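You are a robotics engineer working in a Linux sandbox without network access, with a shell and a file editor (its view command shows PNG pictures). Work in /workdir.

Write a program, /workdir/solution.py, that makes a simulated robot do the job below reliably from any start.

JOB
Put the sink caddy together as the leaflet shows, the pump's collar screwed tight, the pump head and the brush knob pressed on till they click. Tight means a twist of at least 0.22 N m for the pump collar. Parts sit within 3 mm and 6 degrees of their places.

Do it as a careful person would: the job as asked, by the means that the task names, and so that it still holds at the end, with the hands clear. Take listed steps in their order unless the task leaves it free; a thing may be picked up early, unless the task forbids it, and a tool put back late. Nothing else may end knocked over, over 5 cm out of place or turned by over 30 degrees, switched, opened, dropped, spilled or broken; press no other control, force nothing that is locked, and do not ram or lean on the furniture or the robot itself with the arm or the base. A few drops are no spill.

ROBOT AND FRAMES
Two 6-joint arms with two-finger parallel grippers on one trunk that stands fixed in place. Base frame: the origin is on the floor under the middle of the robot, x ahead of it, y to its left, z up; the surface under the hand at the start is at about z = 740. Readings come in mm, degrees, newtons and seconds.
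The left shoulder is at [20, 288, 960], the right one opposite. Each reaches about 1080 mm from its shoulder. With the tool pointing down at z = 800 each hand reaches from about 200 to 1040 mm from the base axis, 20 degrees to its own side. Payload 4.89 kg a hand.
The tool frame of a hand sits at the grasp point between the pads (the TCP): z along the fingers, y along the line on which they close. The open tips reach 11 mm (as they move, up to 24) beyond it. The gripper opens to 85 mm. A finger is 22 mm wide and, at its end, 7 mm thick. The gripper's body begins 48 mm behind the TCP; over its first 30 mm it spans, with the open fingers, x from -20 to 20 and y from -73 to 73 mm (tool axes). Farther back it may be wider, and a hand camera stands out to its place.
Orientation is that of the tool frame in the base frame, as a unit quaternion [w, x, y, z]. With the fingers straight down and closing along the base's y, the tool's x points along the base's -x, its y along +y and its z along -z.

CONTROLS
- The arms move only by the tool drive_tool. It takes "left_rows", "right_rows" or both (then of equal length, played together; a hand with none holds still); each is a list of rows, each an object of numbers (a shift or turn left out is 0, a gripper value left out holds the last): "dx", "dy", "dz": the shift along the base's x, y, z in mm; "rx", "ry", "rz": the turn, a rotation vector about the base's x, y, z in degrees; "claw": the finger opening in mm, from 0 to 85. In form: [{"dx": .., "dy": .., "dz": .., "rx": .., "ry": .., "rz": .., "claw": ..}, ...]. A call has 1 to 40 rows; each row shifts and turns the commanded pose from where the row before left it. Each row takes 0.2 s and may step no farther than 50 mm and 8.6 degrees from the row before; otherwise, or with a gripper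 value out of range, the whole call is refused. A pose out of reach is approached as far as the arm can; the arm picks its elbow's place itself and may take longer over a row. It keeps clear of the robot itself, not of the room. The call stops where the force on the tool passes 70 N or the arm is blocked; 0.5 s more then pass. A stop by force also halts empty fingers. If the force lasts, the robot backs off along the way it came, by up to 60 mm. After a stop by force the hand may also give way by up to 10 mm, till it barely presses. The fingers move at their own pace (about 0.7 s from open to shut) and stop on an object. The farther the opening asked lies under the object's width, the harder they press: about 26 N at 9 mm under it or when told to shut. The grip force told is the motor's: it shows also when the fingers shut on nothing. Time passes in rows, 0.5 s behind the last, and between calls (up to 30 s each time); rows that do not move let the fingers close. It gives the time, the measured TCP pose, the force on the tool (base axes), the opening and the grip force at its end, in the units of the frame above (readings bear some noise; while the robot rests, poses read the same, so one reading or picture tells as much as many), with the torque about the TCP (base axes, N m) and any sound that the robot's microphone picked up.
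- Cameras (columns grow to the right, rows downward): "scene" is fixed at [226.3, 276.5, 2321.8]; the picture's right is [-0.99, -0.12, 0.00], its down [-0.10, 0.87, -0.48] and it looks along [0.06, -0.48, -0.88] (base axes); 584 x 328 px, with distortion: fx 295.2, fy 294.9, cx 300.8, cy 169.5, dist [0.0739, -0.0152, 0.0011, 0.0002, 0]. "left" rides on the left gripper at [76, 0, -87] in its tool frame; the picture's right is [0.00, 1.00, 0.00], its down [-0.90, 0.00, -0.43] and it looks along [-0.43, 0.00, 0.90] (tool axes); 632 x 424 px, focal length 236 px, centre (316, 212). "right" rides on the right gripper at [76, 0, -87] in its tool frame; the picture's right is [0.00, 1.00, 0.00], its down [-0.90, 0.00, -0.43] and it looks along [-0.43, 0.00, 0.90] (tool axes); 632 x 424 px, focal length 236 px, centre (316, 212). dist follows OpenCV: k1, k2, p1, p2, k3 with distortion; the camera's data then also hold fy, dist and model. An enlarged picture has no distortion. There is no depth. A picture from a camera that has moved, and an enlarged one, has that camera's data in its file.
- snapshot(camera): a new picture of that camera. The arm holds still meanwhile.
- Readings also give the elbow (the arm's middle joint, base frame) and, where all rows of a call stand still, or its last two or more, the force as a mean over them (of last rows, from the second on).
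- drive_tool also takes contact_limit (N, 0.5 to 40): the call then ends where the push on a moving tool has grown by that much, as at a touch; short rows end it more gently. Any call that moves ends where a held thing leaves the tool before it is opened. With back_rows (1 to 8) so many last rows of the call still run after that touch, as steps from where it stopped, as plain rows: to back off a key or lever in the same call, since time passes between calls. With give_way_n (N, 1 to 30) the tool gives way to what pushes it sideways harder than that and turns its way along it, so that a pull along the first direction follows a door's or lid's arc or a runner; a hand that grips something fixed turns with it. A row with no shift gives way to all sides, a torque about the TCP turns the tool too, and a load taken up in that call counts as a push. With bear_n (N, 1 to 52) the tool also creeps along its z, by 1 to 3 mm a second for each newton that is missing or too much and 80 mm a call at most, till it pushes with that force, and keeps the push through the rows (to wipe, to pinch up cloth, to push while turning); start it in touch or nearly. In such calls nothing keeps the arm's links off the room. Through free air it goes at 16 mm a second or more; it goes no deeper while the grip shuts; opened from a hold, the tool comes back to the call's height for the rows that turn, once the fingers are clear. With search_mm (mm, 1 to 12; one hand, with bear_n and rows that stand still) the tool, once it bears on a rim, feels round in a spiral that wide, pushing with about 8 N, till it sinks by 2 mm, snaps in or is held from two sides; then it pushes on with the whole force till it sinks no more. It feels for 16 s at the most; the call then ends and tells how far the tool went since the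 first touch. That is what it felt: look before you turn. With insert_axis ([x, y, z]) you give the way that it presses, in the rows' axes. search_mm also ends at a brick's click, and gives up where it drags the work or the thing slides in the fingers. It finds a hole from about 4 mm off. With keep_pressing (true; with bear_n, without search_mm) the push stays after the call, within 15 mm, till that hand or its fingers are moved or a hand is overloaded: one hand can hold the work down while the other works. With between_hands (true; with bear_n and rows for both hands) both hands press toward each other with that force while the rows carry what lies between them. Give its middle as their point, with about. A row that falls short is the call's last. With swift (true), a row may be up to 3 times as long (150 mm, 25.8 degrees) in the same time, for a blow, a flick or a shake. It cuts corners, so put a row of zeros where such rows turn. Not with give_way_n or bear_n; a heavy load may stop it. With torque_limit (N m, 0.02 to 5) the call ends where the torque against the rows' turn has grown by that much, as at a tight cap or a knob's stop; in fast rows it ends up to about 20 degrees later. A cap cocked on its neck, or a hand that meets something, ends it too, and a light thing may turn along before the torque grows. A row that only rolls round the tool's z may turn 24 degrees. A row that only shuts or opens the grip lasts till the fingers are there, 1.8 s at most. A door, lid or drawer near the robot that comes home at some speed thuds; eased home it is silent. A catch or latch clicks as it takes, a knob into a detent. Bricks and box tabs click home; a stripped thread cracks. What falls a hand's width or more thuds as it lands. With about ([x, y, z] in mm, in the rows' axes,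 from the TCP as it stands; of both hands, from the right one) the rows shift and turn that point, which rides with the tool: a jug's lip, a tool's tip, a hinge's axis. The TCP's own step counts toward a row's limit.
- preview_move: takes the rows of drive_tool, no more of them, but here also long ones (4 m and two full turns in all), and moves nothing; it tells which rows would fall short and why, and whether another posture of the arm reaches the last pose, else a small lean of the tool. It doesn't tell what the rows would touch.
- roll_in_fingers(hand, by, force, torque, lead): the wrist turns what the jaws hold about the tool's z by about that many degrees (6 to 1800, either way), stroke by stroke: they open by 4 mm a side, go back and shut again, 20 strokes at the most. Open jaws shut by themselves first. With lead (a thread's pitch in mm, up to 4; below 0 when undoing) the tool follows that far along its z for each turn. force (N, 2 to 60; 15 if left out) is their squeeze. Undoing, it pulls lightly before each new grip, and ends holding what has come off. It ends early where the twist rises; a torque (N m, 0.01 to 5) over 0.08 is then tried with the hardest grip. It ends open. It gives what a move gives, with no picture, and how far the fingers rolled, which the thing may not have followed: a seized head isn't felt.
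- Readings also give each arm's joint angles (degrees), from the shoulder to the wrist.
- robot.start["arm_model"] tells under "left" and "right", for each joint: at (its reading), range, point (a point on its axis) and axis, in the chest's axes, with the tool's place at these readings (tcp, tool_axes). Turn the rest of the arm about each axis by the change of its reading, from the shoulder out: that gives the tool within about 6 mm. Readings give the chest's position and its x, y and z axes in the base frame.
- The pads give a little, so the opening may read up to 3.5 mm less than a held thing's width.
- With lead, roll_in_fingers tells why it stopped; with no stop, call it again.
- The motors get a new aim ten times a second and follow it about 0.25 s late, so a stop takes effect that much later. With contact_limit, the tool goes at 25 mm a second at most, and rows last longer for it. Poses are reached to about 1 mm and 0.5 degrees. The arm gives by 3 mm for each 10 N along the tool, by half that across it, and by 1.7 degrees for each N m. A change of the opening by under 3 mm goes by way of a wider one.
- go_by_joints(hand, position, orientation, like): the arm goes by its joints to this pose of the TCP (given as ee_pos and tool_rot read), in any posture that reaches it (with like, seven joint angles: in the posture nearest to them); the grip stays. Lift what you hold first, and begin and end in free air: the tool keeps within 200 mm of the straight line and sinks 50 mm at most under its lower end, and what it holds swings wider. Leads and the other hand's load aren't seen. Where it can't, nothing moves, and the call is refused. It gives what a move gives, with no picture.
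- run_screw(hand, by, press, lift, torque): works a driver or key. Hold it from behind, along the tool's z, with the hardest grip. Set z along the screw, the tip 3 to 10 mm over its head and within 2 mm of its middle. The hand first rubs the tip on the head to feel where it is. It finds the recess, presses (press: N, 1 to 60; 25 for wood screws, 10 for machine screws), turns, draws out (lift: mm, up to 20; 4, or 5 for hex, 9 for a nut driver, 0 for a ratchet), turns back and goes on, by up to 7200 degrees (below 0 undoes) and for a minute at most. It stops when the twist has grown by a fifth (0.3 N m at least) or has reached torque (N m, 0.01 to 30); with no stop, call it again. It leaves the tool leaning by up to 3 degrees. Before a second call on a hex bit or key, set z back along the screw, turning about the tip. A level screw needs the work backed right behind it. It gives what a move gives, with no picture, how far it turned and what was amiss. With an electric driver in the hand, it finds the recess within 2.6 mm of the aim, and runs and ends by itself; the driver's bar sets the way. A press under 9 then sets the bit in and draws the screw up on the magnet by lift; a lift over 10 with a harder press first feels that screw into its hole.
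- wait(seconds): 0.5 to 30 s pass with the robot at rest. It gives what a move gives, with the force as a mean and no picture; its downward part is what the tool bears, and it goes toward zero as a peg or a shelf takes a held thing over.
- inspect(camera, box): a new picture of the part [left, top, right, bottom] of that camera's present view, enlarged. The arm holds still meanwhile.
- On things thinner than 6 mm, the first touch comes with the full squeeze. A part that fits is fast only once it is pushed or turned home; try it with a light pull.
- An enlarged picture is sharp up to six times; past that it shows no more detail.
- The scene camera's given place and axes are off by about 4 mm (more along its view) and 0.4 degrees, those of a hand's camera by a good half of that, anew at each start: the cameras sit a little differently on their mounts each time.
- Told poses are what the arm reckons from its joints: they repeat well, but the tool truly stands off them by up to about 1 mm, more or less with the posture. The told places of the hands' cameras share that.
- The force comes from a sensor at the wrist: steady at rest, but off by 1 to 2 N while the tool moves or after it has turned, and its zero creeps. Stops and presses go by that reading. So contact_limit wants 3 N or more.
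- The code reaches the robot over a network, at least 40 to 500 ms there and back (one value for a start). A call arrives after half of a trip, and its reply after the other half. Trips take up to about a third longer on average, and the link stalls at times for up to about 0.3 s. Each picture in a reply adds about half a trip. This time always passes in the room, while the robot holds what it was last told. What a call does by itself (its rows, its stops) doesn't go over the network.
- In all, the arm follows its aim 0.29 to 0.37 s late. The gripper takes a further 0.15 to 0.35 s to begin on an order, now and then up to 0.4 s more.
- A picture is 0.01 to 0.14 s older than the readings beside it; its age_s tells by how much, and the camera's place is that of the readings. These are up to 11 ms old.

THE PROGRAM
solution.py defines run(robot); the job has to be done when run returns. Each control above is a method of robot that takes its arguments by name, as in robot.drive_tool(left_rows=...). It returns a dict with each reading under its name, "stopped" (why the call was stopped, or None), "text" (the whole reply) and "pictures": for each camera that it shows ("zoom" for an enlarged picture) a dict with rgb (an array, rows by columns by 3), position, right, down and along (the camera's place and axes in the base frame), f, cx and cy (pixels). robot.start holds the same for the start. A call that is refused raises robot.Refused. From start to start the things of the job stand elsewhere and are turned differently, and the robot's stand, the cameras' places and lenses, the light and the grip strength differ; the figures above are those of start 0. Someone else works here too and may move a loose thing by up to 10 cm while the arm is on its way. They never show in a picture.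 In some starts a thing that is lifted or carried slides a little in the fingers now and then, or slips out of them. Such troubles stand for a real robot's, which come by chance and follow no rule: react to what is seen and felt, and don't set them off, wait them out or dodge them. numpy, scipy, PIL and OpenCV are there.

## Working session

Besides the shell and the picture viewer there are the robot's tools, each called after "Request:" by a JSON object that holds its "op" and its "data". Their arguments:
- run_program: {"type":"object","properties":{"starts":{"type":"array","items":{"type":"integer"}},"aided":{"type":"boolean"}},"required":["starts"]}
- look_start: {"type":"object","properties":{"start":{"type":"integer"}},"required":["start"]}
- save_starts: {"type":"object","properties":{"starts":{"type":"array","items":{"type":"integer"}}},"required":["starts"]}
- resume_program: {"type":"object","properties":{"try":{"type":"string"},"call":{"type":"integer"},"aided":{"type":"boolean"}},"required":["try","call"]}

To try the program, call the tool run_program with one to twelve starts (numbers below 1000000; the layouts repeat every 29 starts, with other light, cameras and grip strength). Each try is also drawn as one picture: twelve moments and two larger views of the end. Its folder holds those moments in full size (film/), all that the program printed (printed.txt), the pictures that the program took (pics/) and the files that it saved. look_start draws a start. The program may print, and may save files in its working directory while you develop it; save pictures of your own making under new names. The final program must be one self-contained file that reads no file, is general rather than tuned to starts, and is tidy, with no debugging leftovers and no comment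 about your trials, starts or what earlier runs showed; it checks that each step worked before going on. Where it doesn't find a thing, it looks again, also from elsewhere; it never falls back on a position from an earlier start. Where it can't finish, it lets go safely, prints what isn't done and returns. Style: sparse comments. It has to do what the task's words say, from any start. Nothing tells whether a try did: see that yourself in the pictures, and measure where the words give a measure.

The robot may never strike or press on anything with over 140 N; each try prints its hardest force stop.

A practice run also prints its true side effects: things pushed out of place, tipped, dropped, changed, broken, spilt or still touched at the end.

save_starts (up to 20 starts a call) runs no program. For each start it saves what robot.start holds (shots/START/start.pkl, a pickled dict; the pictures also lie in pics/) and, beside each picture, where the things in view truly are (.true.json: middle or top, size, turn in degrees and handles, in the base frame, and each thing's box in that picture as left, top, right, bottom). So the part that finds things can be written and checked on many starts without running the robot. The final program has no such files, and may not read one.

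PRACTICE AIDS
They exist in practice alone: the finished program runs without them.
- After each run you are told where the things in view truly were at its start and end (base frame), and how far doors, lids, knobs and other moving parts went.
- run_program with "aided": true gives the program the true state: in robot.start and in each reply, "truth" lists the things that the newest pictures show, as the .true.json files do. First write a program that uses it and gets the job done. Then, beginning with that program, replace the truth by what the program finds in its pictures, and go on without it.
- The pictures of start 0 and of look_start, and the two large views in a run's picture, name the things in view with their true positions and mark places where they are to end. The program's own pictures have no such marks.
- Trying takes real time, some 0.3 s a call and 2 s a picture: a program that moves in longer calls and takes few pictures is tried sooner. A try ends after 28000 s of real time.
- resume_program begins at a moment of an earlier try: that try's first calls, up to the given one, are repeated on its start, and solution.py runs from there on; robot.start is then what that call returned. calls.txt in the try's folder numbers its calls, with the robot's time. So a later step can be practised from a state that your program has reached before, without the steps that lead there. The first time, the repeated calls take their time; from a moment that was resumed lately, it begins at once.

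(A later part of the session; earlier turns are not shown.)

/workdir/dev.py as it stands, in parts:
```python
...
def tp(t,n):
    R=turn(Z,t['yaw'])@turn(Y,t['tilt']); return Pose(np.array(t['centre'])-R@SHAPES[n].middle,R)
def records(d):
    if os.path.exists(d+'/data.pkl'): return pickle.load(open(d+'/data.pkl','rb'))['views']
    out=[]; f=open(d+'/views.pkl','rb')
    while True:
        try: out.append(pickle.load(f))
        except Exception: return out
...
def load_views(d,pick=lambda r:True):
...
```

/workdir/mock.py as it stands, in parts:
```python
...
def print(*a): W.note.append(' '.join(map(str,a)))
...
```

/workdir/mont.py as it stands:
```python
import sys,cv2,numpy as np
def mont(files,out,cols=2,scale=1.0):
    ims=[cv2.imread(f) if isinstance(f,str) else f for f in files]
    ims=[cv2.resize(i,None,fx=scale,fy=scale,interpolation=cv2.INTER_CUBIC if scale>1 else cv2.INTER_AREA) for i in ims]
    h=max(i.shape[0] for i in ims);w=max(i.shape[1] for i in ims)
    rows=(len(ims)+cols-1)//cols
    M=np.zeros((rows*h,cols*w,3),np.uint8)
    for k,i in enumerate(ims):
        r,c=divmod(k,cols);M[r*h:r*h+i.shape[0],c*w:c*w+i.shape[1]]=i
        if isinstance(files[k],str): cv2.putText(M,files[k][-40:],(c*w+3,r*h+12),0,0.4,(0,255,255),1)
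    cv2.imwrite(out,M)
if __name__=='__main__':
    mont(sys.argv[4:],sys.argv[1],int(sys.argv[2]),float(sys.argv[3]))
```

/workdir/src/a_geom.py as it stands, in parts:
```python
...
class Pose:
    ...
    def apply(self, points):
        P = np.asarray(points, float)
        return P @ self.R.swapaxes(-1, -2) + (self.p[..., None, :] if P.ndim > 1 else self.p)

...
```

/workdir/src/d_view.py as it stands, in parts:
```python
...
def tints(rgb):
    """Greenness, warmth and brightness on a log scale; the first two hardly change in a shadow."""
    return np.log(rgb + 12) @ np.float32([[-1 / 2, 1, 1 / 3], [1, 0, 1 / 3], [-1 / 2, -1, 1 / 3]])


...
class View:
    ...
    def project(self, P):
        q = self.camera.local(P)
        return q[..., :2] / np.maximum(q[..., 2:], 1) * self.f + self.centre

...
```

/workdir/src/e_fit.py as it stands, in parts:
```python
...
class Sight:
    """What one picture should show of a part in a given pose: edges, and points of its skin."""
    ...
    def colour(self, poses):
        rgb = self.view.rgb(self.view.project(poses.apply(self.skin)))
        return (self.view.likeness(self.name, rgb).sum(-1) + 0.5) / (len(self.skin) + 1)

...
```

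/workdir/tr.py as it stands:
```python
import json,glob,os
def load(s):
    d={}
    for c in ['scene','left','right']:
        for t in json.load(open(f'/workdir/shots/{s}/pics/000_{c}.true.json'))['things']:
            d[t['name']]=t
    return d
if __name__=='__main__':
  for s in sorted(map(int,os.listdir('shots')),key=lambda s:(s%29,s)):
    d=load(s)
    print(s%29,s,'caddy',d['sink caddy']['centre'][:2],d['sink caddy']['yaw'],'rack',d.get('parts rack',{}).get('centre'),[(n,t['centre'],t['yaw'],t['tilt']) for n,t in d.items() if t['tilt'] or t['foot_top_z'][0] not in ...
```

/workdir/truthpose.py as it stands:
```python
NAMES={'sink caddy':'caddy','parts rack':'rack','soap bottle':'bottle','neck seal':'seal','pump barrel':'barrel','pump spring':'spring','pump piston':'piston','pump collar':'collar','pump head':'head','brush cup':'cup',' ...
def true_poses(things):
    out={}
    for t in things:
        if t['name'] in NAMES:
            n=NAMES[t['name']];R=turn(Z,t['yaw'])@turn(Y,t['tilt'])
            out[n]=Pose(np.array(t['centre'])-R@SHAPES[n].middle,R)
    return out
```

```bash
cd /workdir && cat src/g_scene.py src/g_scene2.py
```

```text
# ---------------------------------------------------------------- what stands where

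CELL, ROOMY = 8.0, 30.0
GROUND = np.array([[(x, y, TABLE) for y in np.arange(-1000, 1000, CELL)] for x in np.arange(0, 1500, CELL)])
MID_REACH = (780, 0, TABLE)


def filled_hull(cells):
    mask = np.zeros(GROUND.shape[:2], np.uint8)
    return cv2.fillConvexPoly(mask, cv2.convexHull(np.int32(cells[:, ::-1])), 1) > 0


def distance_to(mask):
    return np.minimum(cv2.distanceTransform(np.uint8(~mask), cv2.DIST_L2, cv2.DIST_MASK_PRECISE), 999) * CELL


def cell_of(P, grid):
    index = np.rint((P - GROUND[0, 0]) / CELL).astype(int)[..., :grid.ndim]
    return grid[tuple(np.moveaxis(np.clip(index, 0, np.array(grid.shape) - 1), -1, 0))]


class Scene:
    def __init__(self):
        self.poses = {}
        self.inland = self.field = None

    def bare(self, view):
        """At half size, the pixels that show the table or a known part."""
        mask = np.uint8(view.likeness('table', view.rgb(view.pixels(2))) > 0.5)
        for name, pose in self.poses.items():
            mask |= view.cover(pose.apply(SHAPES[name].corners))
        return cv2.morphologyEx(mask, cv2.MORPH_OPEN, np.ones((3, 3))) * view.unhidden

    def apart(self, name, pose, views):
        """From 0 to 1, how far a part on the table has only bare table and known parts round it in the pictures."""
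        corners, shares = pose.apply(SHAPES[name].corners), []
        if name not in STEPS or corners[:, 2].min() > TABLE + 8 or not views:
            return 1
        for view in views:
            hull = view.cover(corners)
            ring = cv2.dilate(hull, None, iterations=int(3 * view.f / length(pose.p - view.camera.p)) + 1) > hull
            shares.append(self.bare(view)[ring].sum() / (view.unhidden[ring].sum() + 1))
        return min(np.mean(shares) + 0.1, 1)

    def map(self, views):
        """Finds the table, and the room that walls and things other than the parts may fill."""
        masks = [self.bare(view) for view in views]

        def seen_through(P):
            return np.any([sample(mask, view.project(P) / 2) > 230 for view, mask in zip(views, masks)], 0)

        free = seen_through(GROUND)
        labels, count = ndimage.label(ndimage.binary_dilation(ndimage.binary_opening(free), iterations=3))
        if not count:
            raise Trouble('no table in sight')
        cells = np.argwhere(free & (labels == np.bincount(labels.ravel())[1:].argmax() + 1))
        table = filled_hull(cells)
        self.inland = distance_to(~table) - distance_to(table)

        levels = np.arange(0, 400, CELL, np.float32)
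        height = np.zeros(table.shape)
        taken = table & ~free
        clear = seen_through(GROUND[taken][:, None] + levels[:, None] * Z)
        height[taken] = np.where(clear.any(1), levels[clear.argmax(1)], levels[-1])
        height = np.minimum(height, np.minimum(30 + 2 * distance_to(free), 270))

        own = (np.array([(x, y) for x in (0, 480) for y in (-560, 560)]) - GROUND[0, 0, :2]) / CELL
        height += np.minimum(0.8 * distance_to(filled_hull(np.r_[cells, own])), 270)
        depths = {a: GROUND[table] @ turn(Z, a) @ X for a in range(-60, 61)}
        square = max(depths, key=lambda a: (depths[a] < depths[a].min() + 2 * CELL).sum())
        for a in {square - 90, square, square + 90} & set(depths):
            height[GROUND @ turn(Z, a) @ X > depths[a].max()] = np.inf
        across = np.stack([distance_to(level < height) for level in levels])
        self.field = np.stack([np.hypot(across[k::-1], levels[:k + 1, None, None]).min(0) - CELL / 2
                               for k in range(len(levels))], -1)

    def gap_to_parts(self, P, radius, ignore=()):
        radius = np.broadcast_to(radius, P.shape[:-1])
        gap = np.full(radius.shape, ROOMY)
        low = P[..., 2] - radius < TABLE + 180 + ROOMY
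        P, radius, least = P[low], radius[low], gap[low]
        for name, pose in self.poses.items():
            if name not in ignore:
                corners = pose.apply(SHAPES[name].corners)
                near = np.flatnonzero(P[:, 2] - radius < corners[:, 2].max() + least)
                outside = length(P[near] - np.clip(P[near], corners.min(0), corners.max(0)))
                near = near[outside - radius[near] < np.maximum(least[near], 0.1)]
                least[near] = np.minimum(least[near], SHAPES[name].distance(pose.local(P[near])) - radius[near])
        gap[low] = least
        return gap

    def has_room(self, name, pose, share):
        """Whether no more than that share of a part in this pose would be inside other parts."""
        return np.quantile(self.gap_to_parts(pose.apply(SHAPES[name].skin), 0, [name]), share) > -2

    def gap(self, P, radius, ignore=()):
        """The room between balls and everything else, up to ROOMY."""
        fixed = np.minimum(P[..., 2] - TABLE, cell_of(P, self.field))
        return np.minimum(fixed - radius, self.gap_to_parts(P, radius, ignore))

    def open_ground(self, ignore):
        """For each cell of the table, how far the nearest thing or edge is."""
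        room = np.minimum(self.inland - 25, self.field[..., 0])
        for name, pose in self.poses.items():
            if name != ignore:
                outline_cells = (pose.apply(SHAPES[name].corners) - GROUND[0, 0])[:, :2] / CELL
                room = np.minimum(room, distance_to(filled_hull(np.rint(outline_cells))))
        return room


# ---------------------------------------------------------------- finding a part

ON_BOTTLE = 99
PALE = 'barrel', 'spring', 'collar', 'cup'


def resting(name, R, middle, level=TABLE):
    """The pose in which a part, so turned, rests on that level with its middle over the given point."""
    shape = SHAPES[name]
    p = middle - R @ shape.bulk
    return Pose((p[0], p[1], level - (shape.corners @ R[2]).min()), R)


def all_turns(period):
    return [turn(Z, yaw) @ turn(Y, tilt) @ turn(Z, spin) for tilt in range(15, 180, 30)
            for yaw in np.linspace(0, 360, int(1 + 12 * np.sin(np.radians(tilt))), endpoint=False)
            for spin in range(0, period or 1, 30)]


def tumbled(scene, name, views):
    """Fits a part that may have fallen: in each way to rest on the table, then turned anyhow, then end for end."""
    shape, step, last = SHAPES[name], STEPS[name], scene.poses[name]
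    found = [track(name, last, views, scene.poses)]

    def consider(guesses, spread, doubt, by_colour=False):
        quality, pose = fit(name, guesses, views, scene.poses, spread, by_colour=by_colour)
        if quality > 0.45 and scene.has_room(name, pose, 0.04) and lowest(name, pose) > TABLE - 3:
            found.append((quality - doubt, pose))

    reach, middle = 3.3 + shape.radius / 9, last.apply(shape.bulk)
    for R, spot in product(step.rests, middle + 1.8 * reach * lattice((-1, 0, 1), (-1, 0, 1), 0)):
        period = 360 if lying(R) else step.period
        consider([resting(name, turn(Z, yaw) @ R, spot) for yaw in range(0, period or 1, 30)],
                 (reach, reach, 1, 0, 2 * lying(R), 17 * (period > 0)), 0.05)
    for rise in (0, 12, -12):
        if best_of(found)[0] < 0.58:
            consider([Pose(middle + rise * Z - R @ shape.bulk, R) for R in all_turns(step.period)],
                     (8, 8, 8, 16, 16, 16), 0.1, by_colour=True)
    consider([best_of(found)[1] @ Pose(share * shape.height * Z, turn(Y, 180)) for share in np.arange(0.7, 1.6, 0.06)],
             (3, 3, 3, 6, 6, 6), 0.04)
    # The plainer end of a part fits pictures of either end, so it has to fit clearly better.
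    upside_down = {'collar': 0.15, 'cup': -0.1, 'brush': -0.1}.get(name, 0)
    return max(found, key=lambda entry: entry[0] + upside_down * (entry[1].axis[2] < -0.9))


def best_views(views, name, pose, others):
    """Up to four views that show a place well, and from different sides."""
    P, chosen = pose.apply(thinned(SHAPES[name].skin, 12)), []
    value = {view: in_sight(view, P, name, others).mean() / length(view.camera.p - pose.p) for view in views}
    while len(chosen) < 4 and max(value.values()) > 1 / 1500:
        chosen.append(max(value, key=value.get))
        for view in views:
            value[view] *= min(angle(view.camera.p - pose.p, chosen[-1].camera.p - pose.p) / 30, 1)
    return chosen


def colour_evidence(view, name, others):
    """At half size: where a picture has the part's colour, and where it shows neither the hand nor another part;
    and the same two for a part that lies apart, which has the table round it."""
    rgb = view.rgb(view.pixels(2))
    valid, clear = view.unhidden.copy(), view.unhidden.copy()
    for other, pose in others.items():
        inside = view.cover(pose.apply(SHAPES[other].corners)) > 0
        if inside.any():
            valid[inside], clear[inside] = valid[inside] * (1 - view.likeness(other, rgb[inside])), 0
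    like, strange = view.likeness(name, rgb), 1 - view.likeness('table', rgb)
    return np.uint8(np.dstack([like * clear, clear, like * valid, valid])), np.uint8(strange * clear)


def ways_to_rest(step):
    """From the usual to the odd: height over the table, whether apart from other things, turn, and doubt."""
    rests = step.rests if step else [np.eye(3)]
    for (rise, apart), R in product(((0, True), (22, False), (0, False), (10, False), (32, False)), rests):
        yield rise, apart, R, 0.05 * (not apart or R is not rests[0])
    if step:
        sides = [np.eye(3), turn(Z, 90), turn(X, 90), turn(X, -90)][:4 if step.period == 180 else 1]
        for rise, lean, side in product((0, 12, 24), (55, 22, 125, 158), sides):
            yield rise, False, turn(Y, lean) @ side, 0.11
        for R in rests:
            yield ON_BOTTLE, False, R, 0.11


def sightings(scene, name, views, expected):
    """Fits of a part to the spots that have its colour, in one round for each way to rest."""
    shape, step = SHAPES[name], STEPS.get(name)
    others = {other: pose for other, pose in scene.poses.items() if other != name}
    evidence = {view: colour_evidence(view, name, others) for view in views}
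    table, kit = GROUND[scene.inland > 0], np.mean([MID_REACH] + [pose.p for pose in others.values()], 0)
    axes = [np.arange(table[:, k].min(), table[:, k].max(), 4) for k in (0, 1)]
    best = 0

    def summed(layer, P, among):
        return sum(np.float32(sample(evidence[view][layer], view.project(P) / 2)) for view in among)

    for rise, apart, R, doubt in ways_to_rest(step):
        if doubt > 0.1 and best > 0.5:
            return
        extent = np.ptp(shape.corners @ R.T, axis=0)
        P = lattice(*axes, TABLE + rise + 0.7 * extent[2]).reshape(len(axes[0]), -1, 3)
        sums = summed(0, P, views)
        value = sums[..., 0] / (sums[..., 1] + 200) if apart else sums[..., 2] / (sums[..., 3] + 200)
        value *= scene.gap_to_parts(P, 2, [name]) > 0
        value -= ndimage.grey_opening(value, int(extent[:2].min() / 2.6) + 4)
        value = ndimage.gaussian_filter(value, np.sqrt(extent[0] * extent[1]) / 14)
        value *= (cell_of(P, scene.inland) > 12) & (length(abs(P) - abs(ARM_BASE)) < REACH + 340)
        if not apart:
            value *= scene.gap_to_parts(P * [1, 1, 0] + (TABLE + rise - 6) * Z, 0, [name]) < min(shape.radius, 25)
        clutter = ndimage.gaussian_filter(summed(1, P, views) / (sums[..., 1] + 200), 5 + shape.radius / 4)
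        value *= (value > 0.04) * (1 - clutter) ** 3 / (1 + (length(P - kit) / 480) ** 6)
        peaks = (value == ndimage.maximum_filter(value, 5)) & (value > 0)
        period = 360 if lying(R) or not step else step.period
        reach, loose = 3 + shape.radius / 4, 1.0 * (not apart)
        spread = reach, reach, 0.5 + 6 * loose, 0, (2 + 16 * loose) * lying(R), 17 * (period > 0)
        found = []
        for spot in P[peaks][np.argsort(-value[peaks])[:7]]:
            guesses = [resting(name, turn(Z, yaw) @ R, spot, TABLE + rise) for yaw in range(0, period or 1, 30)]
            seen_from = best_views(views, name, guesses[0], others)
            quality, pose = fit(name, guesses, seen_from, others, spread)
            if not step:
                turns = [pose @ Pose(R=turn(Z, yaw)) for yaw in range(0, 360, 90)]
                quality, pose = best_of(fit(name, [guess], seen_from, others, spread) for guess in turns)
            if quality and scene.has_room(name, pose, 0.15):
                unexplained = summed(0, pose.apply(shape.skin), seen_from)[:, 3].mean() / 255 / max(len(seen_from), 2)
                quality *= scene.apart(name, pose, seen_from) * np.interp(unexplained, (0, 0.5, 0.7), (0.3, 0.88, 1))
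                quality -= doubt + max(length(pose.p - kit) - 550, 0) / 1000
                found.append((quality - 0.07 * (expected is not None and length(pose.p - expected.p) > 160), pose))
                if found[-1][0] > 0.6:
                    break
        best = max(best, best_of(found)[0])
        yield found


def sightings_on_caddy(scene, name, views):
    """More rounds of fits, by edges alone, for a part whose colour would not show against the caddy's."""
    spots = scene.poses['caddy'].apply(lattice(range(-100, 101, 25), (-22, 0, 22), 0))
    for rise, _, R, _ in ways_to_rest(STEPS[name]):
        for spot in spots if rise in (10, 12, 32) else ():
            guesses = [resting(name, turn(Z, yaw) @ R, spot, TABLE + rise) for yaw in range(0, 360 * lying(R) or 1, 30)]
            quality, pose = fit(name, guesses, best_views(views, name, guesses[0], scene.poses), scene.poses,
                                (16, 16, 6, 0, 18 * lying(R), 17 * lying(R)), by_colour=False)
            yield [(quality - 0.12, pose)] if scene.has_room(name, pose, 0.15) else []
```

```bash
cd /workdir && cat src/j_job.py | sed -n 1,280p
```

```text
# ---------------------------------------------------------------- the job

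# Places and leans of the right hand from which the table is surveyed; the left hand's are their mirror images.
SURVEY = ((490, -130, 15), (650, -110, 16), (800, -110, 25), (800, -350, 25), (650, -350, 16), (500, -360, 15))
SURVEY_SHIFTS = ((0, 0, 0), (-60, 50, -30), (-15, -60, 25))
SURVEY_BOXES = {-1: (20, 25, 350, 246), 1: (282, 25, 612, 246)}
FINDING_ORDER = 'caddy rack fin bottle brush knob grid head seal piston cup barrel collar spring'.split()
IN_RACK = {'fin': Pose((25, -30, 22)), 'barrel': Pose((25, 30, 22))}
HOPS = [0 * X] + [way * r * turn(Z, a) @ X for r, step in ((1.1, 60), (2.2, 36))
                  for a in range(0, 180, step) for way in (1, -1)]
PITCH, THREAD, NUDGE, TWIST = 3, 9, 1.5, 0.3
TRIES = 11


def credible(name, quality):
    return quality > (0.27 if name == 'spring' else 0.36)


class Job:
    def __init__(self, robot):
        self.robot = robot
        self.arms = [Arm(robot, 'left'), Arm(robot, 'right')]
        self.scene = Scene()
        self.poses = self.scene.poses
        self.done, self.fastened, self.mirages = [], set(), []
        self.shifts, self.tries, self.regrips = cycle(SURVEY_SHIFTS), Counter(), Counter()
        self.origin = self.fresh = None

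    # ------------------------------------------------------------ moving

    def use(self, arm):
        if arm is not self.arm:
            self.park(self.arm)
            self.arm, self.fresh = arm, None

    def use_nearer(self, name):
        self.use(self.arms[int(self.poses[name].p[1] < 0)])

    def park(self, arm):
        self.travel(Pose(np.array([390, -440, 1060]) * arm.mirror, turn(Y, -15) @ DOWN), arm)

    def travel(self, goal, arm=None):
        arm = arm or self.arm
        route = plan_route(self.scene, arm, goal)
        if route is None:
            raise Trouble(f'no clear way for the {arm.side} hand')
        arm.follow(route, 20 if arm.holding else 45)

    def rise(self, room):
        """Lifts the hand until it, and what it holds, has that much room."""
        arm = self.arm
        tools = arm.pose + np.arange(0, 160, 4)[:, None] * Z
        left = arm.posture(tools)[0]
        gap = np.where(left > min(left[0], 0) - 6, clearance(self.scene, arm, tools), -np.inf)
        arm.move(tools[np.minimum(gap, room).argmax()], 7)

    def withdraw(self):
        arm = self.arm
        arm.let_go(arm.opening + RELEASE)
        tools = stack([arm.pose.back(d) for d in range(0, STAND_OFF + 1, 10)])
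        gap = clearance(self.scene, arm, tools)
        arm.move(tools[np.cumprod(gap > min(gap[0], 0) - 3).sum() - 1], 8)
        self.rise(20)
        arm.set_fingers(OPEN)

    # ------------------------------------------------------------ looking

    def survey(self):
        views, shift = [], next(self.shifts)
        for arm in sorted(self.arms, key=lambda arm: arm is not self.arm):
            self.use(arm)
            own = []
            for x, y, lean in SURVEY:
                places = np.linspace((x, y, 1045), (x - 100, y, 1085), 5) + shift
                tools = Pose(places * arm.mirror, turn(Y, -lean) @ DOWN)
                tools = tools[(clearance(self.scene, arm, tools) > 15) & (arm.posture(tools)[0] > 0)]
                boxes = [box for side, box in SURVEY_BOXES.items()
                         if cell_of(places[0] * arm.mirror + (120, 110 * side, 0), self.scene.inland) > -60]
                if boxes and len(tools):
                    self.travel(tools[0])
                    if arm.calibration < 0.88:
                        arm.calibrate()
                    own += [arm.view(arm.picture(box)) for box in boxes]
            tints_seen = [view.table_tint for view in own if view.table_tint is not None]
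            arm.table_tint = np.median(tints_seen, 0) if tints_seen else None
            for view in own:
                view.camera = view.tool @ arm.mount
            views += own
        return views

    def find(self, name, views, expected):
        """The likeliest pose of a thing in the survey's pictures; places that were disproved count for less."""
        def rated(fits):
            return [(quality - 0.3 * self.disproved(name, pose), pose) for quality, pose in fits if quality > 0.35]

        def near(guess):
            quality, pose = track(name, guess, best_views(views, name, guess, self.poses), self.poses)
            return quality * (lowest(name, pose) > guess.p[2] - 4), pose

        found, astray = [], self.tries[name] > 1
        if name in IN_RACK and 'rack' in self.poses:
            usual = self.poses['rack'] @ IN_RACK[name]
            found += [(0.4, usual), near(usual)]
        if astray and STEPS[name].parent in self.poses:
            found += [(0.36, self.seat(name))] + ([] if name == 'spring' else [near(self.seat(name))])
        found, rounds = rated(found), sightings(self.scene, name, views, expected)
        if astray and name in PALE and 'caddy' in self.poses:
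            rounds = chain(rounds, sightings_on_caddy(self.scene, name, views))
        while best_of(found)[0] < (0.68 if astray else 0.55) and (fits := next(rounds, None)) is not None:
            found += rated(fits)
        return best_of(found)[1]

    def in_place(self, name, views, others):
        pose = others[name]
        seen_from = best_views(views, name, pose, others)
        quality, now = refine(name, pose, level_frame(name, pose), seen_from, others, (2, 2, 1, 0, 0, 1))
        return quality > 0.5 and length(now.p - pose.p) < 3

    def take_stock(self):
        """Looks over the whole table and finds every thing that is not where it was last seen."""
        views = self.survey()
        before = dict(self.poses)
        for name in before:
            if name not in self.done and not self.in_place(name, views, before):
                del self.poses[name]
        if 'caddy' not in self.poses:
            for name in self.done:
                del self.poses[name]
        for name in FINDING_ORDER:
            if name in ('caddy', 'brush'):
                self.scene.map(views)
            pose = None if name in self.poses else self.find(name, views, before.get(name))
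            if name == 'caddy' and name not in self.poses and name in before:
                move = Pose() if pose is None else pose @ before[name].inv()
                self.poses.update({seated: move @ before[seated] for seated in (name, *self.done)})
            if pose is not None:
                self.poses[name] = pose
        self.scene.map(views)

    def look(self, name, earlier, slant=30):
        for tool in viewpoints(self.scene, self.arm, name, earlier, slant):
            route = plan_route(self.scene, self.arm, tool)
            if route is not None:
                self.arm.follow(route)
                return self.arm.view_of(self.poses[name].apply(SHAPES[name].skin), 16)
        raise Trouble(f'cannot get a view of the {name}')

    def disproved(self, name, pose):
        return sum(other == name and length(place - pose.p) < 12 for other, place in self.mirages)

    def forget(self, name):
        """Gives up the place of a thing; a fitted part, which may have moved with the caddy, gets a second chance."""
        self.mirages.append((name, self.poses[name].p))
        if name in self.done and self.disproved(name, self.poses[name]) > 1:
            self.done.remove(name)
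        if name not in self.done and (name != 'caddy' or not self.done):
            del self.poses[name]

    def measure(self, name):
        """Takes close pictures of a thing from several sides and fits its pose to them."""
        views = [self.look(name, [])]
        for _ in range(2):
            views.append(self.look(name, views))
            if self.tries[name] > 1 and name not in self.done:
                quality, pose = tumbled(self.scene, name, views[-2:])
            else:
                quality, pose = track(name, self.poses[name], views[-2:], self.poses)
            if credible(name, quality * self.scene.apart(name, pose, views[-2:])):
                self.poses[name], self.fresh = pose, name
                return views[-2:]
        self.forget(name)
        raise Trouble(f'the {name} is not where it was')

    def look_at_held(self, around=np.zeros((0, 3)), bumped=False):
        arm, name = self.arm, self.arm.holding
        view = arm.view_of(np.r_[(arm.pose @ arm.in_hand).apply(SHAPES[name].skin), around], 10)
        quality, pose = track_held(name, view.tool @ arm.in_hand, view, self.poses, bumped)
        if quality > 0.2:
            arm.in_hand = view.tool.inv() @ pose
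        view.held = {name: view.tool @ arm.in_hand}
        return view

    def shift_seen(self, name, view):
        """How far one picture shows a thing off its known place; None if it is not about there."""
        pose = self.poses[name]
        if not sights([view], name, pose, self.poses, 300):
            return np.zeros(3)
        quality, now = refine(name, pose, level_frame(name, pose), [view], self.poses, (3, 3, 0.2, 0, 0, 0))
        return now.p - pose.p if credible(name, quality + 0.08) and length(now.p - pose.p) < 3 else None

    # ------------------------------------------------------------ carrying

    def take(self, name, start, grasp):
        arm, tool = self.arm, start.tool[grasp]
        arm.set_fingers(start.opening[grasp])
        self.travel(tool.back(STAND_OFF))
        if self.shift_seen(name, arm.view_of(self.poses[name].apply(SHAPES[name].skin), 16)) is None:
            raise Trouble(f'the {name} has moved')
        if arm.feel(tool, 6, 3) and length(arm.pose.p - tool.p) > 2.5:
            raise Trouble(f'the hand met something on its way to the {name}')
        if length(arm.pose.p - tool.p) > 0.8:
            arm.move(tool)
        in_hand = arm.pose.inv() @ start.part[grasp]
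        arm.grip(name, start.width[grasp])
        arm.in_hand = in_hand + ((tool.inv() @ start.part[grasp]).p - in_hand.p) * Y
        self.origin = start.part[grasp]
        self.regrips[name] += self.sits(name, 3)

    def lower(self, target, entry, slack, beyond):
        """Lowers the held part to within slack of the target, feeling for the way in where it is stopped."""
        arm = self.arm
        height, deepest, hops = entry + 4, np.inf, []
        centre = shift = np.zeros(3)
        for count in range(26):
            tool = target @ arm.in_hand.inv() + shift
            if arm.posture(stack([tool, tool + height * Z]))[0].min() < -10:
                raise Trouble(f'the {arm.holding} has swung too far in the fingers')
            arm.move_exactly(tool + height * Z)
            touched = arm.feel(tool + -beyond * Z, 8.5 if count and entry else 4)
            left = arm.pose.p[2] - tool.p[2]
            if not touched or left < slack:
                return
            arm.move(arm.pose + 2.5 * Z)
            if count % 5 == 0:
                self.look_at_held(bumped=True)
            height = (arm.pose @ arm.in_hand).p[2] - target.p[2]
            if left < deepest - 2:
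                deepest, centre, hops = left, shift, HOPS[:None if entry else 1]
            if not hops:
                break
            shift = centre + turn(Z, target.yaw) @ hops.pop(0)
        raise Trouble(f'the {arm.holding} does not go in')

    def set_down(self, target, entry=0):
        self.travel(target @ self.arm.in_hand.inv() + (entry + HOVER) * Z)
        self.look_at_held()
        self.lower(target, entry, 14, 1.5)
        self.leave()

    def leave(self):
        arm = self.arm
        if arm.holding:
            self.poses[arm.holding] = arm.pose @ arm.in_hand
        self.withdraw()

    # ------------------------------------------------------------ fitting

    def mooring(self, name):
        return FAST[name] if name in self.fastened else (STEPS[name].parent, STEPS[name].seat)

    def is_fast(self, name):
        return name in self.fastened or name not in FAST

    def level(self, name):
        parent, place = self.mooring(name)
        return place[2] + (self.level(parent) if parent in STEPS else TABLE)

    def seat(self, name):
        parent, place = self.mooring(name)
        x, y, _ = self.poses[parent].apply(place)
        return Pose((x, y, self.level(name)), turn(Z, self.poses['grid' if name == 'fin' else 'caddy'].yaw))

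    def insert(self, name, target, drop):
        arm, step = self.arm, STEPS[name]
        self.travel(target @ arm.in_hand.inv() + (step.entry + HOVER) * Z)
        mouth = self.poses[step.parent].apply(SHAPES[step.parent].skin)
        distance = length(mouth - self.seat(name).p - step.entry * Z)
        view = self.look_at_held(mouth[distance < distance.min() + (65 if step.parent == 'caddy' else 40)])
        shift = self.shift_seen(step.parent, view)
        if shift is None and self.shift_seen('caddy', view) is None:
            raise Trouble('the caddy has moved')
        if shift is not None:
            target += shift / 2
        if self.scene.gap(*arm.balls(target @ arm.in_hand.inv() + drop * Z, arm.opening)).min() < -4:
            raise Trouble(f'the {name} has slid too far in the fingers')
        arm.sounds.clear()
        if step.snaps:
```

```bash
cd /workdir && cat src/j_job.py | sed -n 280,530p
```

```text
        if step.snaps:
            self.lower(target, step.entry, step.entry - 2.3, 0)
            self.press(target)
        else:
            slack = 4.5 if name == 'collar' else max(0.35 * step.entry - drop, 4.5)
            self.lower(target + drop * Z, step.entry - drop, slack, 0 if drop else 1.5)
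        self.poses[name] = arm.pose @ arm.in_hand + -drop * Z
        if name == 'collar' and angle(arm.pose.axis, -Z) < 25:
            self.screw()
        self.withdraw()

    def press(self, target):
        """Presses the held part ever harder until it clicks, then fully home, and centres it within its play."""
        arm, forces = self.arm, [13, 18, 25]
        home = arm.pose + (target.p - (arm.pose @ arm.in_hand).p) * Z

        def push(force):
            arm.feel(home + -force * Z, force, 0.8)
            arm.move(arm.pose + 0.5 * Z)

        while arm.holding not in self.fastened and not any('snap' in s or 'click' in s for s in arm.sounds):
            if not forces:
                raise Trouble(f'the {arm.holding} does not click')
            push(forces.pop(0))
        self.fastened.add(arm.holding)
        push(14)
        held, seat = arm.pose @ arm.in_hand, self.seat(arm.holding)
        R = seat.R if STEPS[arm.holding].period else align(held.axis, Z) @ held.R
        arm.feel(Pose((*seat.p[:2], held.p[2] + 0.3), R) @ arm.in_hand.inv(), 6)

    def screw(self):
        """Turns the held collar down its thread, stroke by stroke, until the twist is high enough."""
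        arm, centre, first = self.arm, self.poses['collar'].p, self.arm.pose
        width = arm.width
        thread = np.clip(centre[2] - self.seat('collar').p[2] + THREAD, 1, THREAD)

        def at(degrees, sunk):
            return first.turned(turn(-Z, degrees), centre) + -min(sunk, thread) * Z

        def limit(way):
            tools = stack([at(way * degrees, thread) for degrees in range(10, 130, 10)])
            gap = self.scene.gap(*arm.balls(tools, width + RELEASE), ['collar']).min(1)
            return way * 10 * np.cumprod((arm.posture(tools)[0] > 3) & (gap > 0)).sum()

        low, high = limit(-1), limit(1)
        free_run = (thread - 2) * 360 / PITCH
        now, turned, stopped = 0.0, 0.0, False
        for _ in range(120):
            sunk = min(turned * PITCH / 360, thread - 1)
            if now > high - (20 if stopped else 12):
                arm.let_go(width + RELEASE)
                arm.follow([at(a, sunk) for a in np.linspace(now, low, int(abs(now - low) / 8) + 2)[1:]])
                now = low
            if stopped:
                if self.tighten(centre, width, min(high - now, 28)):
                    self.fastened.add('collar')
                    return
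                way, stopped = 0, False
            else:
                if not arm.holding:
                    arm.move_exactly(at(now, sunk))
                    arm.grip('collar', width)
                swift = turned < free_run - 10
                way = min(high - now, free_run - turned if swift else 45)
                steps = np.linspace(0, way, int(way / (8 if swift else 1.3)) + 2)[1:]
                stopped = arm.follow([at(now + a, sunk + a * PITCH / 360) for a in steps],
                                     torque_limit=0.4 if swift else 0.13)
            way = wrap(-rotvec(arm.pose.R @ at(now + way / 2, 0).R.T)[2]) + way / 2
            now, turned = now + way, turned + way
            self.poses['collar'] = Pose(centre - min(turned * PITCH / 360, thread) * Z)
            if turned > free_run + 1000:
                break
        raise Trouble('the collar does not get tight')

    def tighten(self, centre, width, degrees):
        """Nudges the collar on; the twist is the wrist's torque less what it reads with the fingers open."""
        arm = self.arm
        arm.let_go(width + RELEASE)
        arm.drive([{}] * 3)
        idle = arm.moment[2]
        arm.grip('collar', width)
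        for _ in range(int(degrees / NUDGE)):
            arm.follow([arm.pose.turned(turn(-Z, NUDGE), centre)])
            if arm.moment[2] - idle > TWIST + 0.03:
                break
        loaded = arm.moment[2]
        arm.let_go(width + RELEASE)
        arm.drive([{}] * 3)
        return loaded - arm.moment[2] > TWIST

    def sits(self, name, leeway=1):
        """Whether a part, as last seen, is in its place."""
        step, pose, seat, middle = STEPS[name], self.poses[name], self.seat(name), SHAPES[name].height / 2 * Z
        off, lean = (pose.apply(middle) - seat.apply(middle)) / leeway, angle(pose.axis, Z)
        return (length(off[:2]) < {'piston': 1.1, 'brush': 1.7}.get(name, 2.2) and abs(off[2]) < 2.2
                and (min(lean, 180 - lean) if step.reversible else lean) < 4.5 * leeway
                and (not step.period or abs(wrap(pose.yaw - seat.yaw, step.period)) < 4.5 * leeway))

    def check(self, name):
        """Whether a part sits in its place, as seen from close by."""
        parent = self.mooring(name)[0]
        if name == 'spring':
            del self.poses[name]
            view = self.look(parent, [], 0)
            self.measure(parent)
            if coil_shows(self.poses[parent], view) < 0.06:
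                raise Trouble('the spring is not in the barrel')
            self.poses[name] = self.seat(name)
            return True
        views = self.measure(name)
        pose = self.poses[parent]
        quality, pose = refine(parent, pose, Pose(pose.p), views, self.poses, (2, 2, 0, 0, 0, 0))
        if quality > 0.5:
            self.poses[parent] = pose
        return self.sits(name, 1.25 if self.regrips[name] > 1 else 1)

    def carry(self, name, place):
        """One carry toward a place, which is asked for anew as things are measured; tells whether it got there."""
        parent, fitting, arms = self.mooring(name)[0], place == self.seat, self.arms
        for measured in (False, True):
            target = place(name)
            cost, *plan = plan_transfer(self.scene, self.arms, name, target, arms)
            if not np.isfinite(cost) and self.fresh != name:
                self.use_nearer(name)
                self.measure(name)
                return self.carry(name, place)
            if not np.isfinite(cost):
                self.forget(name)
                raise Trouble(f'no way to grasp the {name}')
            start, goal, grasp = plan
            if not measured:
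                self.use(start.arm)
                arms = [start.arm]
                if fitting and goal.pose is target and self.fresh != parent and not self.sits(name, 6):
                    self.measure(parent)
                self.measure(name)
        self.take(name, start, grasp)
        if name in self.fastened:
            self.press(target)
            self.leave()
        elif name == 'collar' and length(self.poses[name].p - target.p + 6 * Z) < 7:
            self.screw()
            self.withdraw()
        else:
            del self.poses[name]
            self.rise(16)
            self.look_at_held()
            if fitting and goal.pose is target:
                self.insert(name, goal.part[grasp], goal.drop[grasp])
            else:
                self.set_down(goal.part[grasp])
        return goal.pose is target

    def in_the_way(self, name):
        """A loose part that lies on the named one, in its place, or so near that the fingers cannot get at it."""
        def graspable(part, *ignore):
            return any(np.isfinite(Reach(self.scene, arm, part, self.poses[part], ignore=ignore).cost).any()
                       for arm in self.arms)

        loose = [other for other in STEPS if other != name and other in self.poses and other not in self.done]
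        ends = stack([self.poses[name], self.seat(name)])
        P = (ends[:, None] + np.arange(4, 70, 5)[:, None] * Z).apply(SHAPES[name].skin)
        for other in loose:
            if SHAPES[other].distance(self.poses[other].local(P)).min() < -1.5:
                return other
        if not graspable(name):
            return next((other for other in loose if graspable(name, other) and graspable(other)), None)

    def aside(self, name):
        return resting(name, STEPS[name].rests[0], free_spots(self.scene, self.arms, name)[0])

    def advance(self, name):
        """Brings a part one move nearer to its place; tells whether it is seen to sit there."""
        for needed in ('caddy', name):
            if needed not in self.poses:
                raise Trouble(f'the {needed} is not in sight')
        if self.sits(name, 2) and self.is_fast(name):
            self.use_nearer(name)
            if self.check(name):
                return True
        if self.in_the_way(name):
            self.use_nearer(name)
            self.measure(name)
        other = self.in_the_way(name)
        if other:
            self.carry(other, self.aside)
        return not other and self.carry(name, self.seat) and self.check(name) and self.is_fast(name)

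    def recover(self):
        """Puts back what the hand holds, or else lowers it on the spot, and gets the hand clear."""
        arm, name = self.arm, self.arm.holding
        self.fresh = None
        with suppress(Trouble):
            if arm.loaded and name not in self.poses:
                self.rise(16)
                self.set_down(self.origin, 40 * (name in IN_RACK))
        with suppress(Trouble):
            if arm.loaded and name not in self.poses:
                arm.feel(arm.pose + (TABLE - lowest(name, arm.pose @ arm.in_hand)) * Z, 4)
        if arm.holding and not arm.loaded:
            self.poses.pop(name, None)
            arm.holding = None
        self.leave()

    def work(self):
        """Fits the missing parts in their order; tells whether all are in."""
        in_doubt = not self.poses
        while len(self.done) < len(STEPS):
            name = next(name for name in STEPS if name not in self.done)
            self.tries[name] += 1
            if self.tries[name] > TRIES:
                return False
            try:
                if in_doubt:
                    self.take_stock()
                in_doubt = False
                if self.advance(name):
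                    self.done.append(name)
            except (Trouble, self.robot.Refused) as trouble:
                print(f'{name}: {trouble}')
                in_doubt = True
                with suppress(Trouble):
                    self.recover()
        return True

    def assemble(self):
        self.scene.map([arm.view(self.robot.start['pictures'][arm.side]) for arm in self.arms])
        self.park(self.arms[1])
        while self.work() and self.origin is not None:
            # The head and the knob have play, so they are looked at again after the last grip.
            self.done, self.origin = [name for name in self.done if not STEPS[name].snaps], None
        self.park(self.arm)


def run(robot):
    job = Job(robot)
    try:
        job.assemble()
    except (Trouble, robot.Refused) as trouble:
        print(trouble)
    missing = [name for name in STEPS if name not in job.done]
    print(f'not done: {", ".join(missing)}' if missing else 'done')
```

```bash
cd /workdir && grep -n "head" runs/044_start353/log.txt | cut -c1-170 | head -50; cat sv.py; cat dev.py
```

```text
10:30/53  find head [647.3   2.   -0.1] t0 y99 err [-1.3  0.1 -0.1] tilt 0 dyaw 1
84:252/678 == head
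86:263/714  track head v68,69 q0.01 [648.1   2.8   0.2] t0 y98 err [-0.5  0.6  0.2] tilt 0 dyaw -0
87:265/719  track head v69,70 q0.02 [648.2   2.6   0. ] t0 y98 err [-0.5  0.4  0. ] tilt 0 dyaw -0
88:265/719 PRINT head: the head is not where it was
93:303/785  track head v75,86,78 q0.02 [752.7 -87.8 156.9] t0 y-30 err [  83.8 -103.4  156.9] tilt 0 dyaw -128
94:303/785  find head [753.6 -87.  155. ] t0 y-26 err [  85.7 -103.2  155. ] tilt 0 dyaw -124
96:303/785 == head
97:308/831  track head v94,95 q0.00 [755.6 -84.5 152.2] t0 y-16 err [  89.7 -101.5  152.2] tilt 0 dyaw -114
98:308/831  tumbled head q0.00 [755.6 -84.5 152.2] t0 y-16 err [  89.7 -101.5  152.2] tilt 0 dyaw -114
99:310/856  track head v95,96 q0.00 [757.2 -87.3 155.2] t0 y-27 err [  89.  -103.4  155.2] tilt 0 dyaw -125
100:310/856  tumbled head q0.00 [757.2 -87.3 155.2] t0 y-27 err [  89.  -103.4  155.2] tilt 0 dyaw -125
101:310/856 PRINT head: the head is not where it was
106:346/942  track head v102,108,104,100 q0.05 [753.5 -85.2 154.3] t0 y-33 err [  84.3 -100.5  154.3] tilt 0 dyaw -131
107:346/942  find head [689.7 478.2  11.8] t180 y-88 err [ 41.2 474.7 -10.2] tilt 0 dyaw 174
109:346/942 == head
110:350/983  track head v118,119 q0.05 [689. 477.  22.] t180 y-82 err [ 40.4 474.9   0. ] tilt 0 dyaw 180
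111:350/983  tumbled head q0.05 [689. 477.  22.] t180 y-82 err [ 40.4 474.9   0. ] tilt 0 dyaw 180
112:352/1006  track head v119,120 q0.16 [703.4 475.9  34.8] t155 y-87 err [ 49.  473.6   8.2] tilt 0 dyaw 175
113:352/1006  tumbled head q0.16 [703.4 475.9  34.8] t155 y-87 err [ 49.  473.6   8.2] tilt 0 dyaw 175
114:352/1006 PRINT head: the head is not where it was
120:388/1091  track head v138,136,123,140 q0.04 [754.8 -93.3 155.3] t0 y-18 err [  88.6 -110.2  155.3] tilt 0 dyaw -116
121:388/1091  find head [647.5   2.6   0.7] t0 y99 err [-1.1  0.6  0.7] tilt 0 dyaw 1
123:388/1091 == head
125:396/1141  track head v144,145 q0.02 [648.5   2.8   0.6] t0 y98 err [-0.1  0.7  0.6] tilt 0 dyaw -0
126:396/1141  tumbled head q0.02 [648.5   2.8   0.6] t0 y98 err [-0.1  0.7  0.6] tilt 0 dyaw -0
127:398/1170  track head v145,146 q0.02 [648.4   2.8   0.6] t0 y98 err [-0.2  0.7  0.6] tilt 0 dyaw -0
128:398/1170  tumbled head q0.02 [648.4   2.8   0.6] t0 y98 err [-0.2  0.7  0.6] tilt 0 dyaw -0
129:398/1170 PRINT head: the head is not where it was
135:437/1262  track head v151,163,154 q0.02 [753.  -89.1 155.3] t0 y-29 err [  84.4 -105.   155.3] tilt 0 dyaw -127
136:437/1262  find head [753.7 -86.8 155. ] t0 y-26 err [  85.8 -103.   155. ] tilt 0 dyaw -124
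138:437/1262 == head
139:442/1308  track head v171,172 q0.00 [757.2 -84.7 151.8] t0 y-30 err [  88.5 -100.4  151.8] tilt 0 dyaw -128
140:442/1308  tumbled head q0.00 [757.2 -84.7 151.8] t0 y-30 err [  88.5 -100.4  151.8] tilt 0 dyaw -128
141:444/1334  track head v172,173 q0.00 [754.5 -86.4 156.4] t0 y-16 err [  88.8 -103.4  156.4] tilt 0 dyaw -114
142:444/1334  tumbled head q0.00 [754.5 -86.4 156.4] t0 y-16 err [  88.8 -103.4  156.4] tilt 0 dyaw -114
143:444/1334 PRINT head: the head is not where it was
149:480/1422  track head v179,185,181,177 q0.06 [752.4 -87.5 156.2] t0 y-34 err [  82.8 -102.6  156.2] tilt 0 dyaw -132
150:480/1422  find head [647.7   2.8   0.6] t0 y98 err [-0.9  0.7  0.6] tilt 0 dyaw 0
152:480/1422 == head
154:490/1477  track head v197,198 q0.01 [648.7   2.7   0.3] t0 y98 err [0.  0.6 0.3] tilt 0 dyaw 0
155:490/1477  tumbled head q0.01 [648.7   2.7   0.3] t0 y98 err [0.  0.6 0.3] tilt 0 dyaw 0
156:492/1502  track head v198,199 q0.02 [648.2   2.8   0.4] t0 y98 err [-0.4  0.7  0.4] tilt 0 dyaw -0
157:492/1502  tumbled head q0.02 [648.2   2.8   0.4] t0 y98 err [-0.4  0.7  0.4] tilt 0 dyaw -0
158:492/1502 PRINT head: the head is not where it was
164:528/1588  track head v205,202,211,207 q0.04 [757.5 -91.4 156.8] t0 y-24 err [  89.9 -107.7  156.8] tilt 0 dyaw -122
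165:528/1588  find head [ 931.3 -120.1   25.8] t56 y26 err [ 281.2 -136.2   18.8] tilt 0 dyaw -72
167:528/1588 == head
168:534/1639  track head v221,222 q0.00 [ 927.5 -121.1   28.1] t56 y20 err [ 276.1 -138.4   21.1] tilt 0 dyaw -78
169:534/1639  tumbled head q0.00 [ 927.5 -121.1   28.1] t56 y20 err [ 276.1 -138.4   21.1] tilt 0 dyaw -78
# sv.py run name id id ... : views with the fits (magenta) that used them
from dev import *
d=glob.glob('runs/'+sys.argv[1]+'*')[0]; ids=[int(a) for a in sys.argv[2:]]
F=[]; f=open(d+'/fits.pkl','rb')
while True:
    try: F.append(pickle.load(f))
    except Exception: break
V=load_views(d,lambda r:r['id'] in ids); ims=[]
for v in V:
    poses={n:Pose(*p) for k,n,vs,q,p in F if v.id in vs}
    ims.append(overlay(v,poses,text=' '.join('%s%.2f'%(n[:3],q) for k,n,vs,q,p in F if v.id in vs)))
W=int(os.environ.get('W',3)); S=float(os.environ.get('S',0.75))
ims=[cv2.resize(i,(int(632*S),int(424*S)),interpolation=cv2.INTER_AREA) for i in ims]
ims+= [0*ims[0]]*(-len(ims)%W)
cv2.imwrite('o.png',np.vstack([np.hstack(ims[k:k+W]) for k in range(0,len(ims),W)]))
import glob,pickle,json,sys,os,time
for f in sorted(glob.glob('/workdir/src/*.py')): exec(compile(open(f).read(),f,'exec'))
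exec(open('/workdir/truthpose.py').read())
from mont import mont
from tr import load
np.set_printoptions(precision=2,suppress=True,linewidth=200)
MOUNTS=pickle.load(open('/workdir/mounts.pkl','rb'))
def tp(t,n):
    R=turn(Z,t['yaw'])@turn(Y,t['tilt']); return Pose(np.array(t['centre'])-R@SHAPES[n].middle,R)
def records(d):
    if os.path.exists(d+'/data.pkl'): return pickle.load(open(d+'/data.pkl','rb'))['views']
    out=[]; f=open(d+'/views.pkl','rb')
    while True:
        try: out.append(pickle.load(f))
        except Exception: return out
def fits_of(d):
    out=[]; f=open(d+'/fits.pkl','rb')
    while True:
        try: out.append(pickle.load(f))
        except Exception: return out
def load_views(d,pick=lambda r:True):
    out=[]; tint={'left':[],'right':[]}; R=records(d)
    last={r['side']:Pose(*r['tool']).inv()@Pose(*r['camera']) for r in R}
    for i,r in enumerate(R):
        r['id']=i; side=r['side']
        if not pick(r) and (r['tag']!='survey' or len(tint[side])>4): continue
        tool=Pose(*r['tool']); m=Pose(*MOUNTS[d,side][1:]) if (d,side) in MOUNTS else last[side]
        v=View(dict(rgb=cv2.imdecode(r['png'],1),f=r['f'],cx=r['cx'],cy=r['cy']),tool,m,r['opening'],np.median(tint[side],0) if tint[side] else None)
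        if r['tag']=='survey' and v.table_tint is not None: tint[side].append(v.table_tint)
        if not pick(r): continue
        v.png=r['png']; v.id=i; v.tag=r['tag']; v.side=side; v.truth=r['truth']; v.fresh=r['fresh']; v.call=r['call']; v.held={n:Pose(*p) for n,p in r['held'].items()}; out.append(v)
    return out
def overlay(v,poses,flip=True,scale=1,others={},text=''):
    im=cv2.resize(cv2.imdecode(v.png,1)[...,::-1],None,fx=scale,fy=scale,interpolation=cv2.INTER_CUBIC)
    for n,p in poses.items():
        S=Sight(v,n,p,others,400)
        for u in (S.edges.uv+.5)*scale-.5: cv2.circle(im,(int(round(u[0]*16)),int(round(u[1]*16))),14,(255,0,255),-1,cv2.LINE_AA,4) if abs(u).max()<3000 else 0
    im=im[::-1,::-1].copy() if flip else im
    cv2.putText(im,'%s %s %s'%(getattr(v,'id',''),getattr(v,'tag',''),text),(4,22),0,.8,(0,255,255),2)
    return im
DATA=[d for d in sorted(glob.glob('runs/02[56]*')) if os.path.exists(d+'/data.pkl')]
def load_cases(n,kinds=('track','held','seen'),per=4):
    out=[]; count={}
    for c in pickle.load(open('/workdir/cases/%s.pkl'%n,'rb')):
        n=c.get('n',n); k=c['d'],c['kind'],n; count[k]=count.get(k,0)+1
        if c['kind'] not in kinds or count[k]>per: continue
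        c['views']=[]
        for i,r in zip(c['ids'],c['recs']):
            tool=Pose(*r['tool']); v=View(dict(rgb=cv2.imdecode(r['png'],1),f=r['f'],cx=r['cx'],cy=r['cy']),tool,tool.inv()@Pose(*r['camera']),r['opening'],c['tint'])
            v.png,v.id,v.tag=r['png'],i,c['d']; c['views'].append(v)
            if c['kind']=='seen': v.held={k:Pose(*p) for k,p in r['held'].items()}
        c['others']={k:Pose(*p) for k,p in r['poses'].items()}; c['guess']=Pose(*r['held'][n]) if c['kind']=='held' else c['others'][n]
        c['real']=length(c['guess'].apply(SHAPES[n].middle)-c['truth']['centre'])<30; c['p']=Pose(*c['p']); c['name']=n
        out.append(c)
    return out
def replay(c):
    n,g,V,o=c['name'],c['guess'],c['views'],c['others']
    return track(n,g,V,o) if c['kind']=='track' else track_held(n,g,V[0],o) if c['kind']=='held' else refine(n,g,level_frame(n,g),V,o,(3,3,.2,0,0,0))
def surveys(d):
    R=records(d); out=[]
    for i,r in enumerate(R):
        if r['tag']=='survey' and i>1:
            if not out or out[-1][-1]!=i-1 or R[i]['call']-R[i-1]['call']>6: out.append([])
            out[-1].append(i)
    return R,out
```

```bash
cd /workdir && export OMP_NUM_THREADS=1; python sv.py 044_start353 68 69 70 144 145 146; cat > t50.py <<'E'
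from dev import *
d='runs/044_start353'; ids=[68,69,70,144,145,146]
R=records(d); V=load_views(d,lambda r:r['id'] in ids or r['id']<22)
T=tp(R[68]['truth']['head'],'head')
for v in V:
    s=Sight(v,'head',T,{},300)
    if s.share<.5: continue
    rgb=v.rgb(v.project(T.apply(s.skin))); t=tints(rgb)-v.reference
    print(v.id,v.side,v.tag,v.table_tint,v.reference,np.median(rgb,0),np.median(t,0),'%.2f'%s.colour(T))
E
python t50.py
```

```text
0 left survey [0.13 0.1  4.94] [0.13 0.1  4.94] [45.34 41.93 40.07] [-0.05 -0.02 -0.94] 0.89
1 right survey None [0.12 0.13 5.  ] [86.54 66.35 51.11] [-0.12  0.32 -0.63] 0.01
2 left survey [0.12 0.12 4.76] [0.12 0.12 4.76] [44.06 40.94 39.04] [-0.04 -0.03 -0.78] 0.77
4 left survey [0.12 0.12 4.89] [0.12 0.12 4.89] [57.7  55.02 53.23] [-0.08 -0.05 -0.68] 0.82
10 left survey [0.13 0.1  4.92] [0.13 0.1  4.92] [39.94 37.07 35.56] [-0.04 -0.03 -1.02] 0.86
12 left survey [0.13 0.11 4.96] [0.13 0.11 4.96] [46.4  43.04 40.58] [-0.03 -0.02 -0.96] 0.77
14 right survey None [0.12 0.13 5.  ] [68.29 50.26 41.09] [-0.09  0.31 -0.84] 0.01
15 right survey None [0.12 0.13 5.  ] [102.24  80.62  64.67] [-0.16  0.28 -0.47] 0.01
68 right head None [0.12 0.13 5.  ] [81.47 65.41 47.39] [-0.16  0.29 -0.68] 0.01
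69 right head None [0.12 0.13 5.  ] [44.08 31.16 23.56] [-0.16  0.31 -1.22] 0.01
70 right head None [0.12 0.13 5.  ] [61.79 44.55 35.41] [-0.18  0.31 -0.94] 0.01
144 right head None [0.12 0.13 5.  ] [73.12 56.11 42.75] [-0.17  0.28 -0.78] 0.01
145 right head None [0.12 0.13 5.  ] [60.69 42.54 34.03] [-0.15  0.32 -0.97] 0.01
146 right head None [0.12 0.13 5.  ] [51.14 35.94 28.3 ] [-0.17  0.3  -1.1 ] 0.01
```

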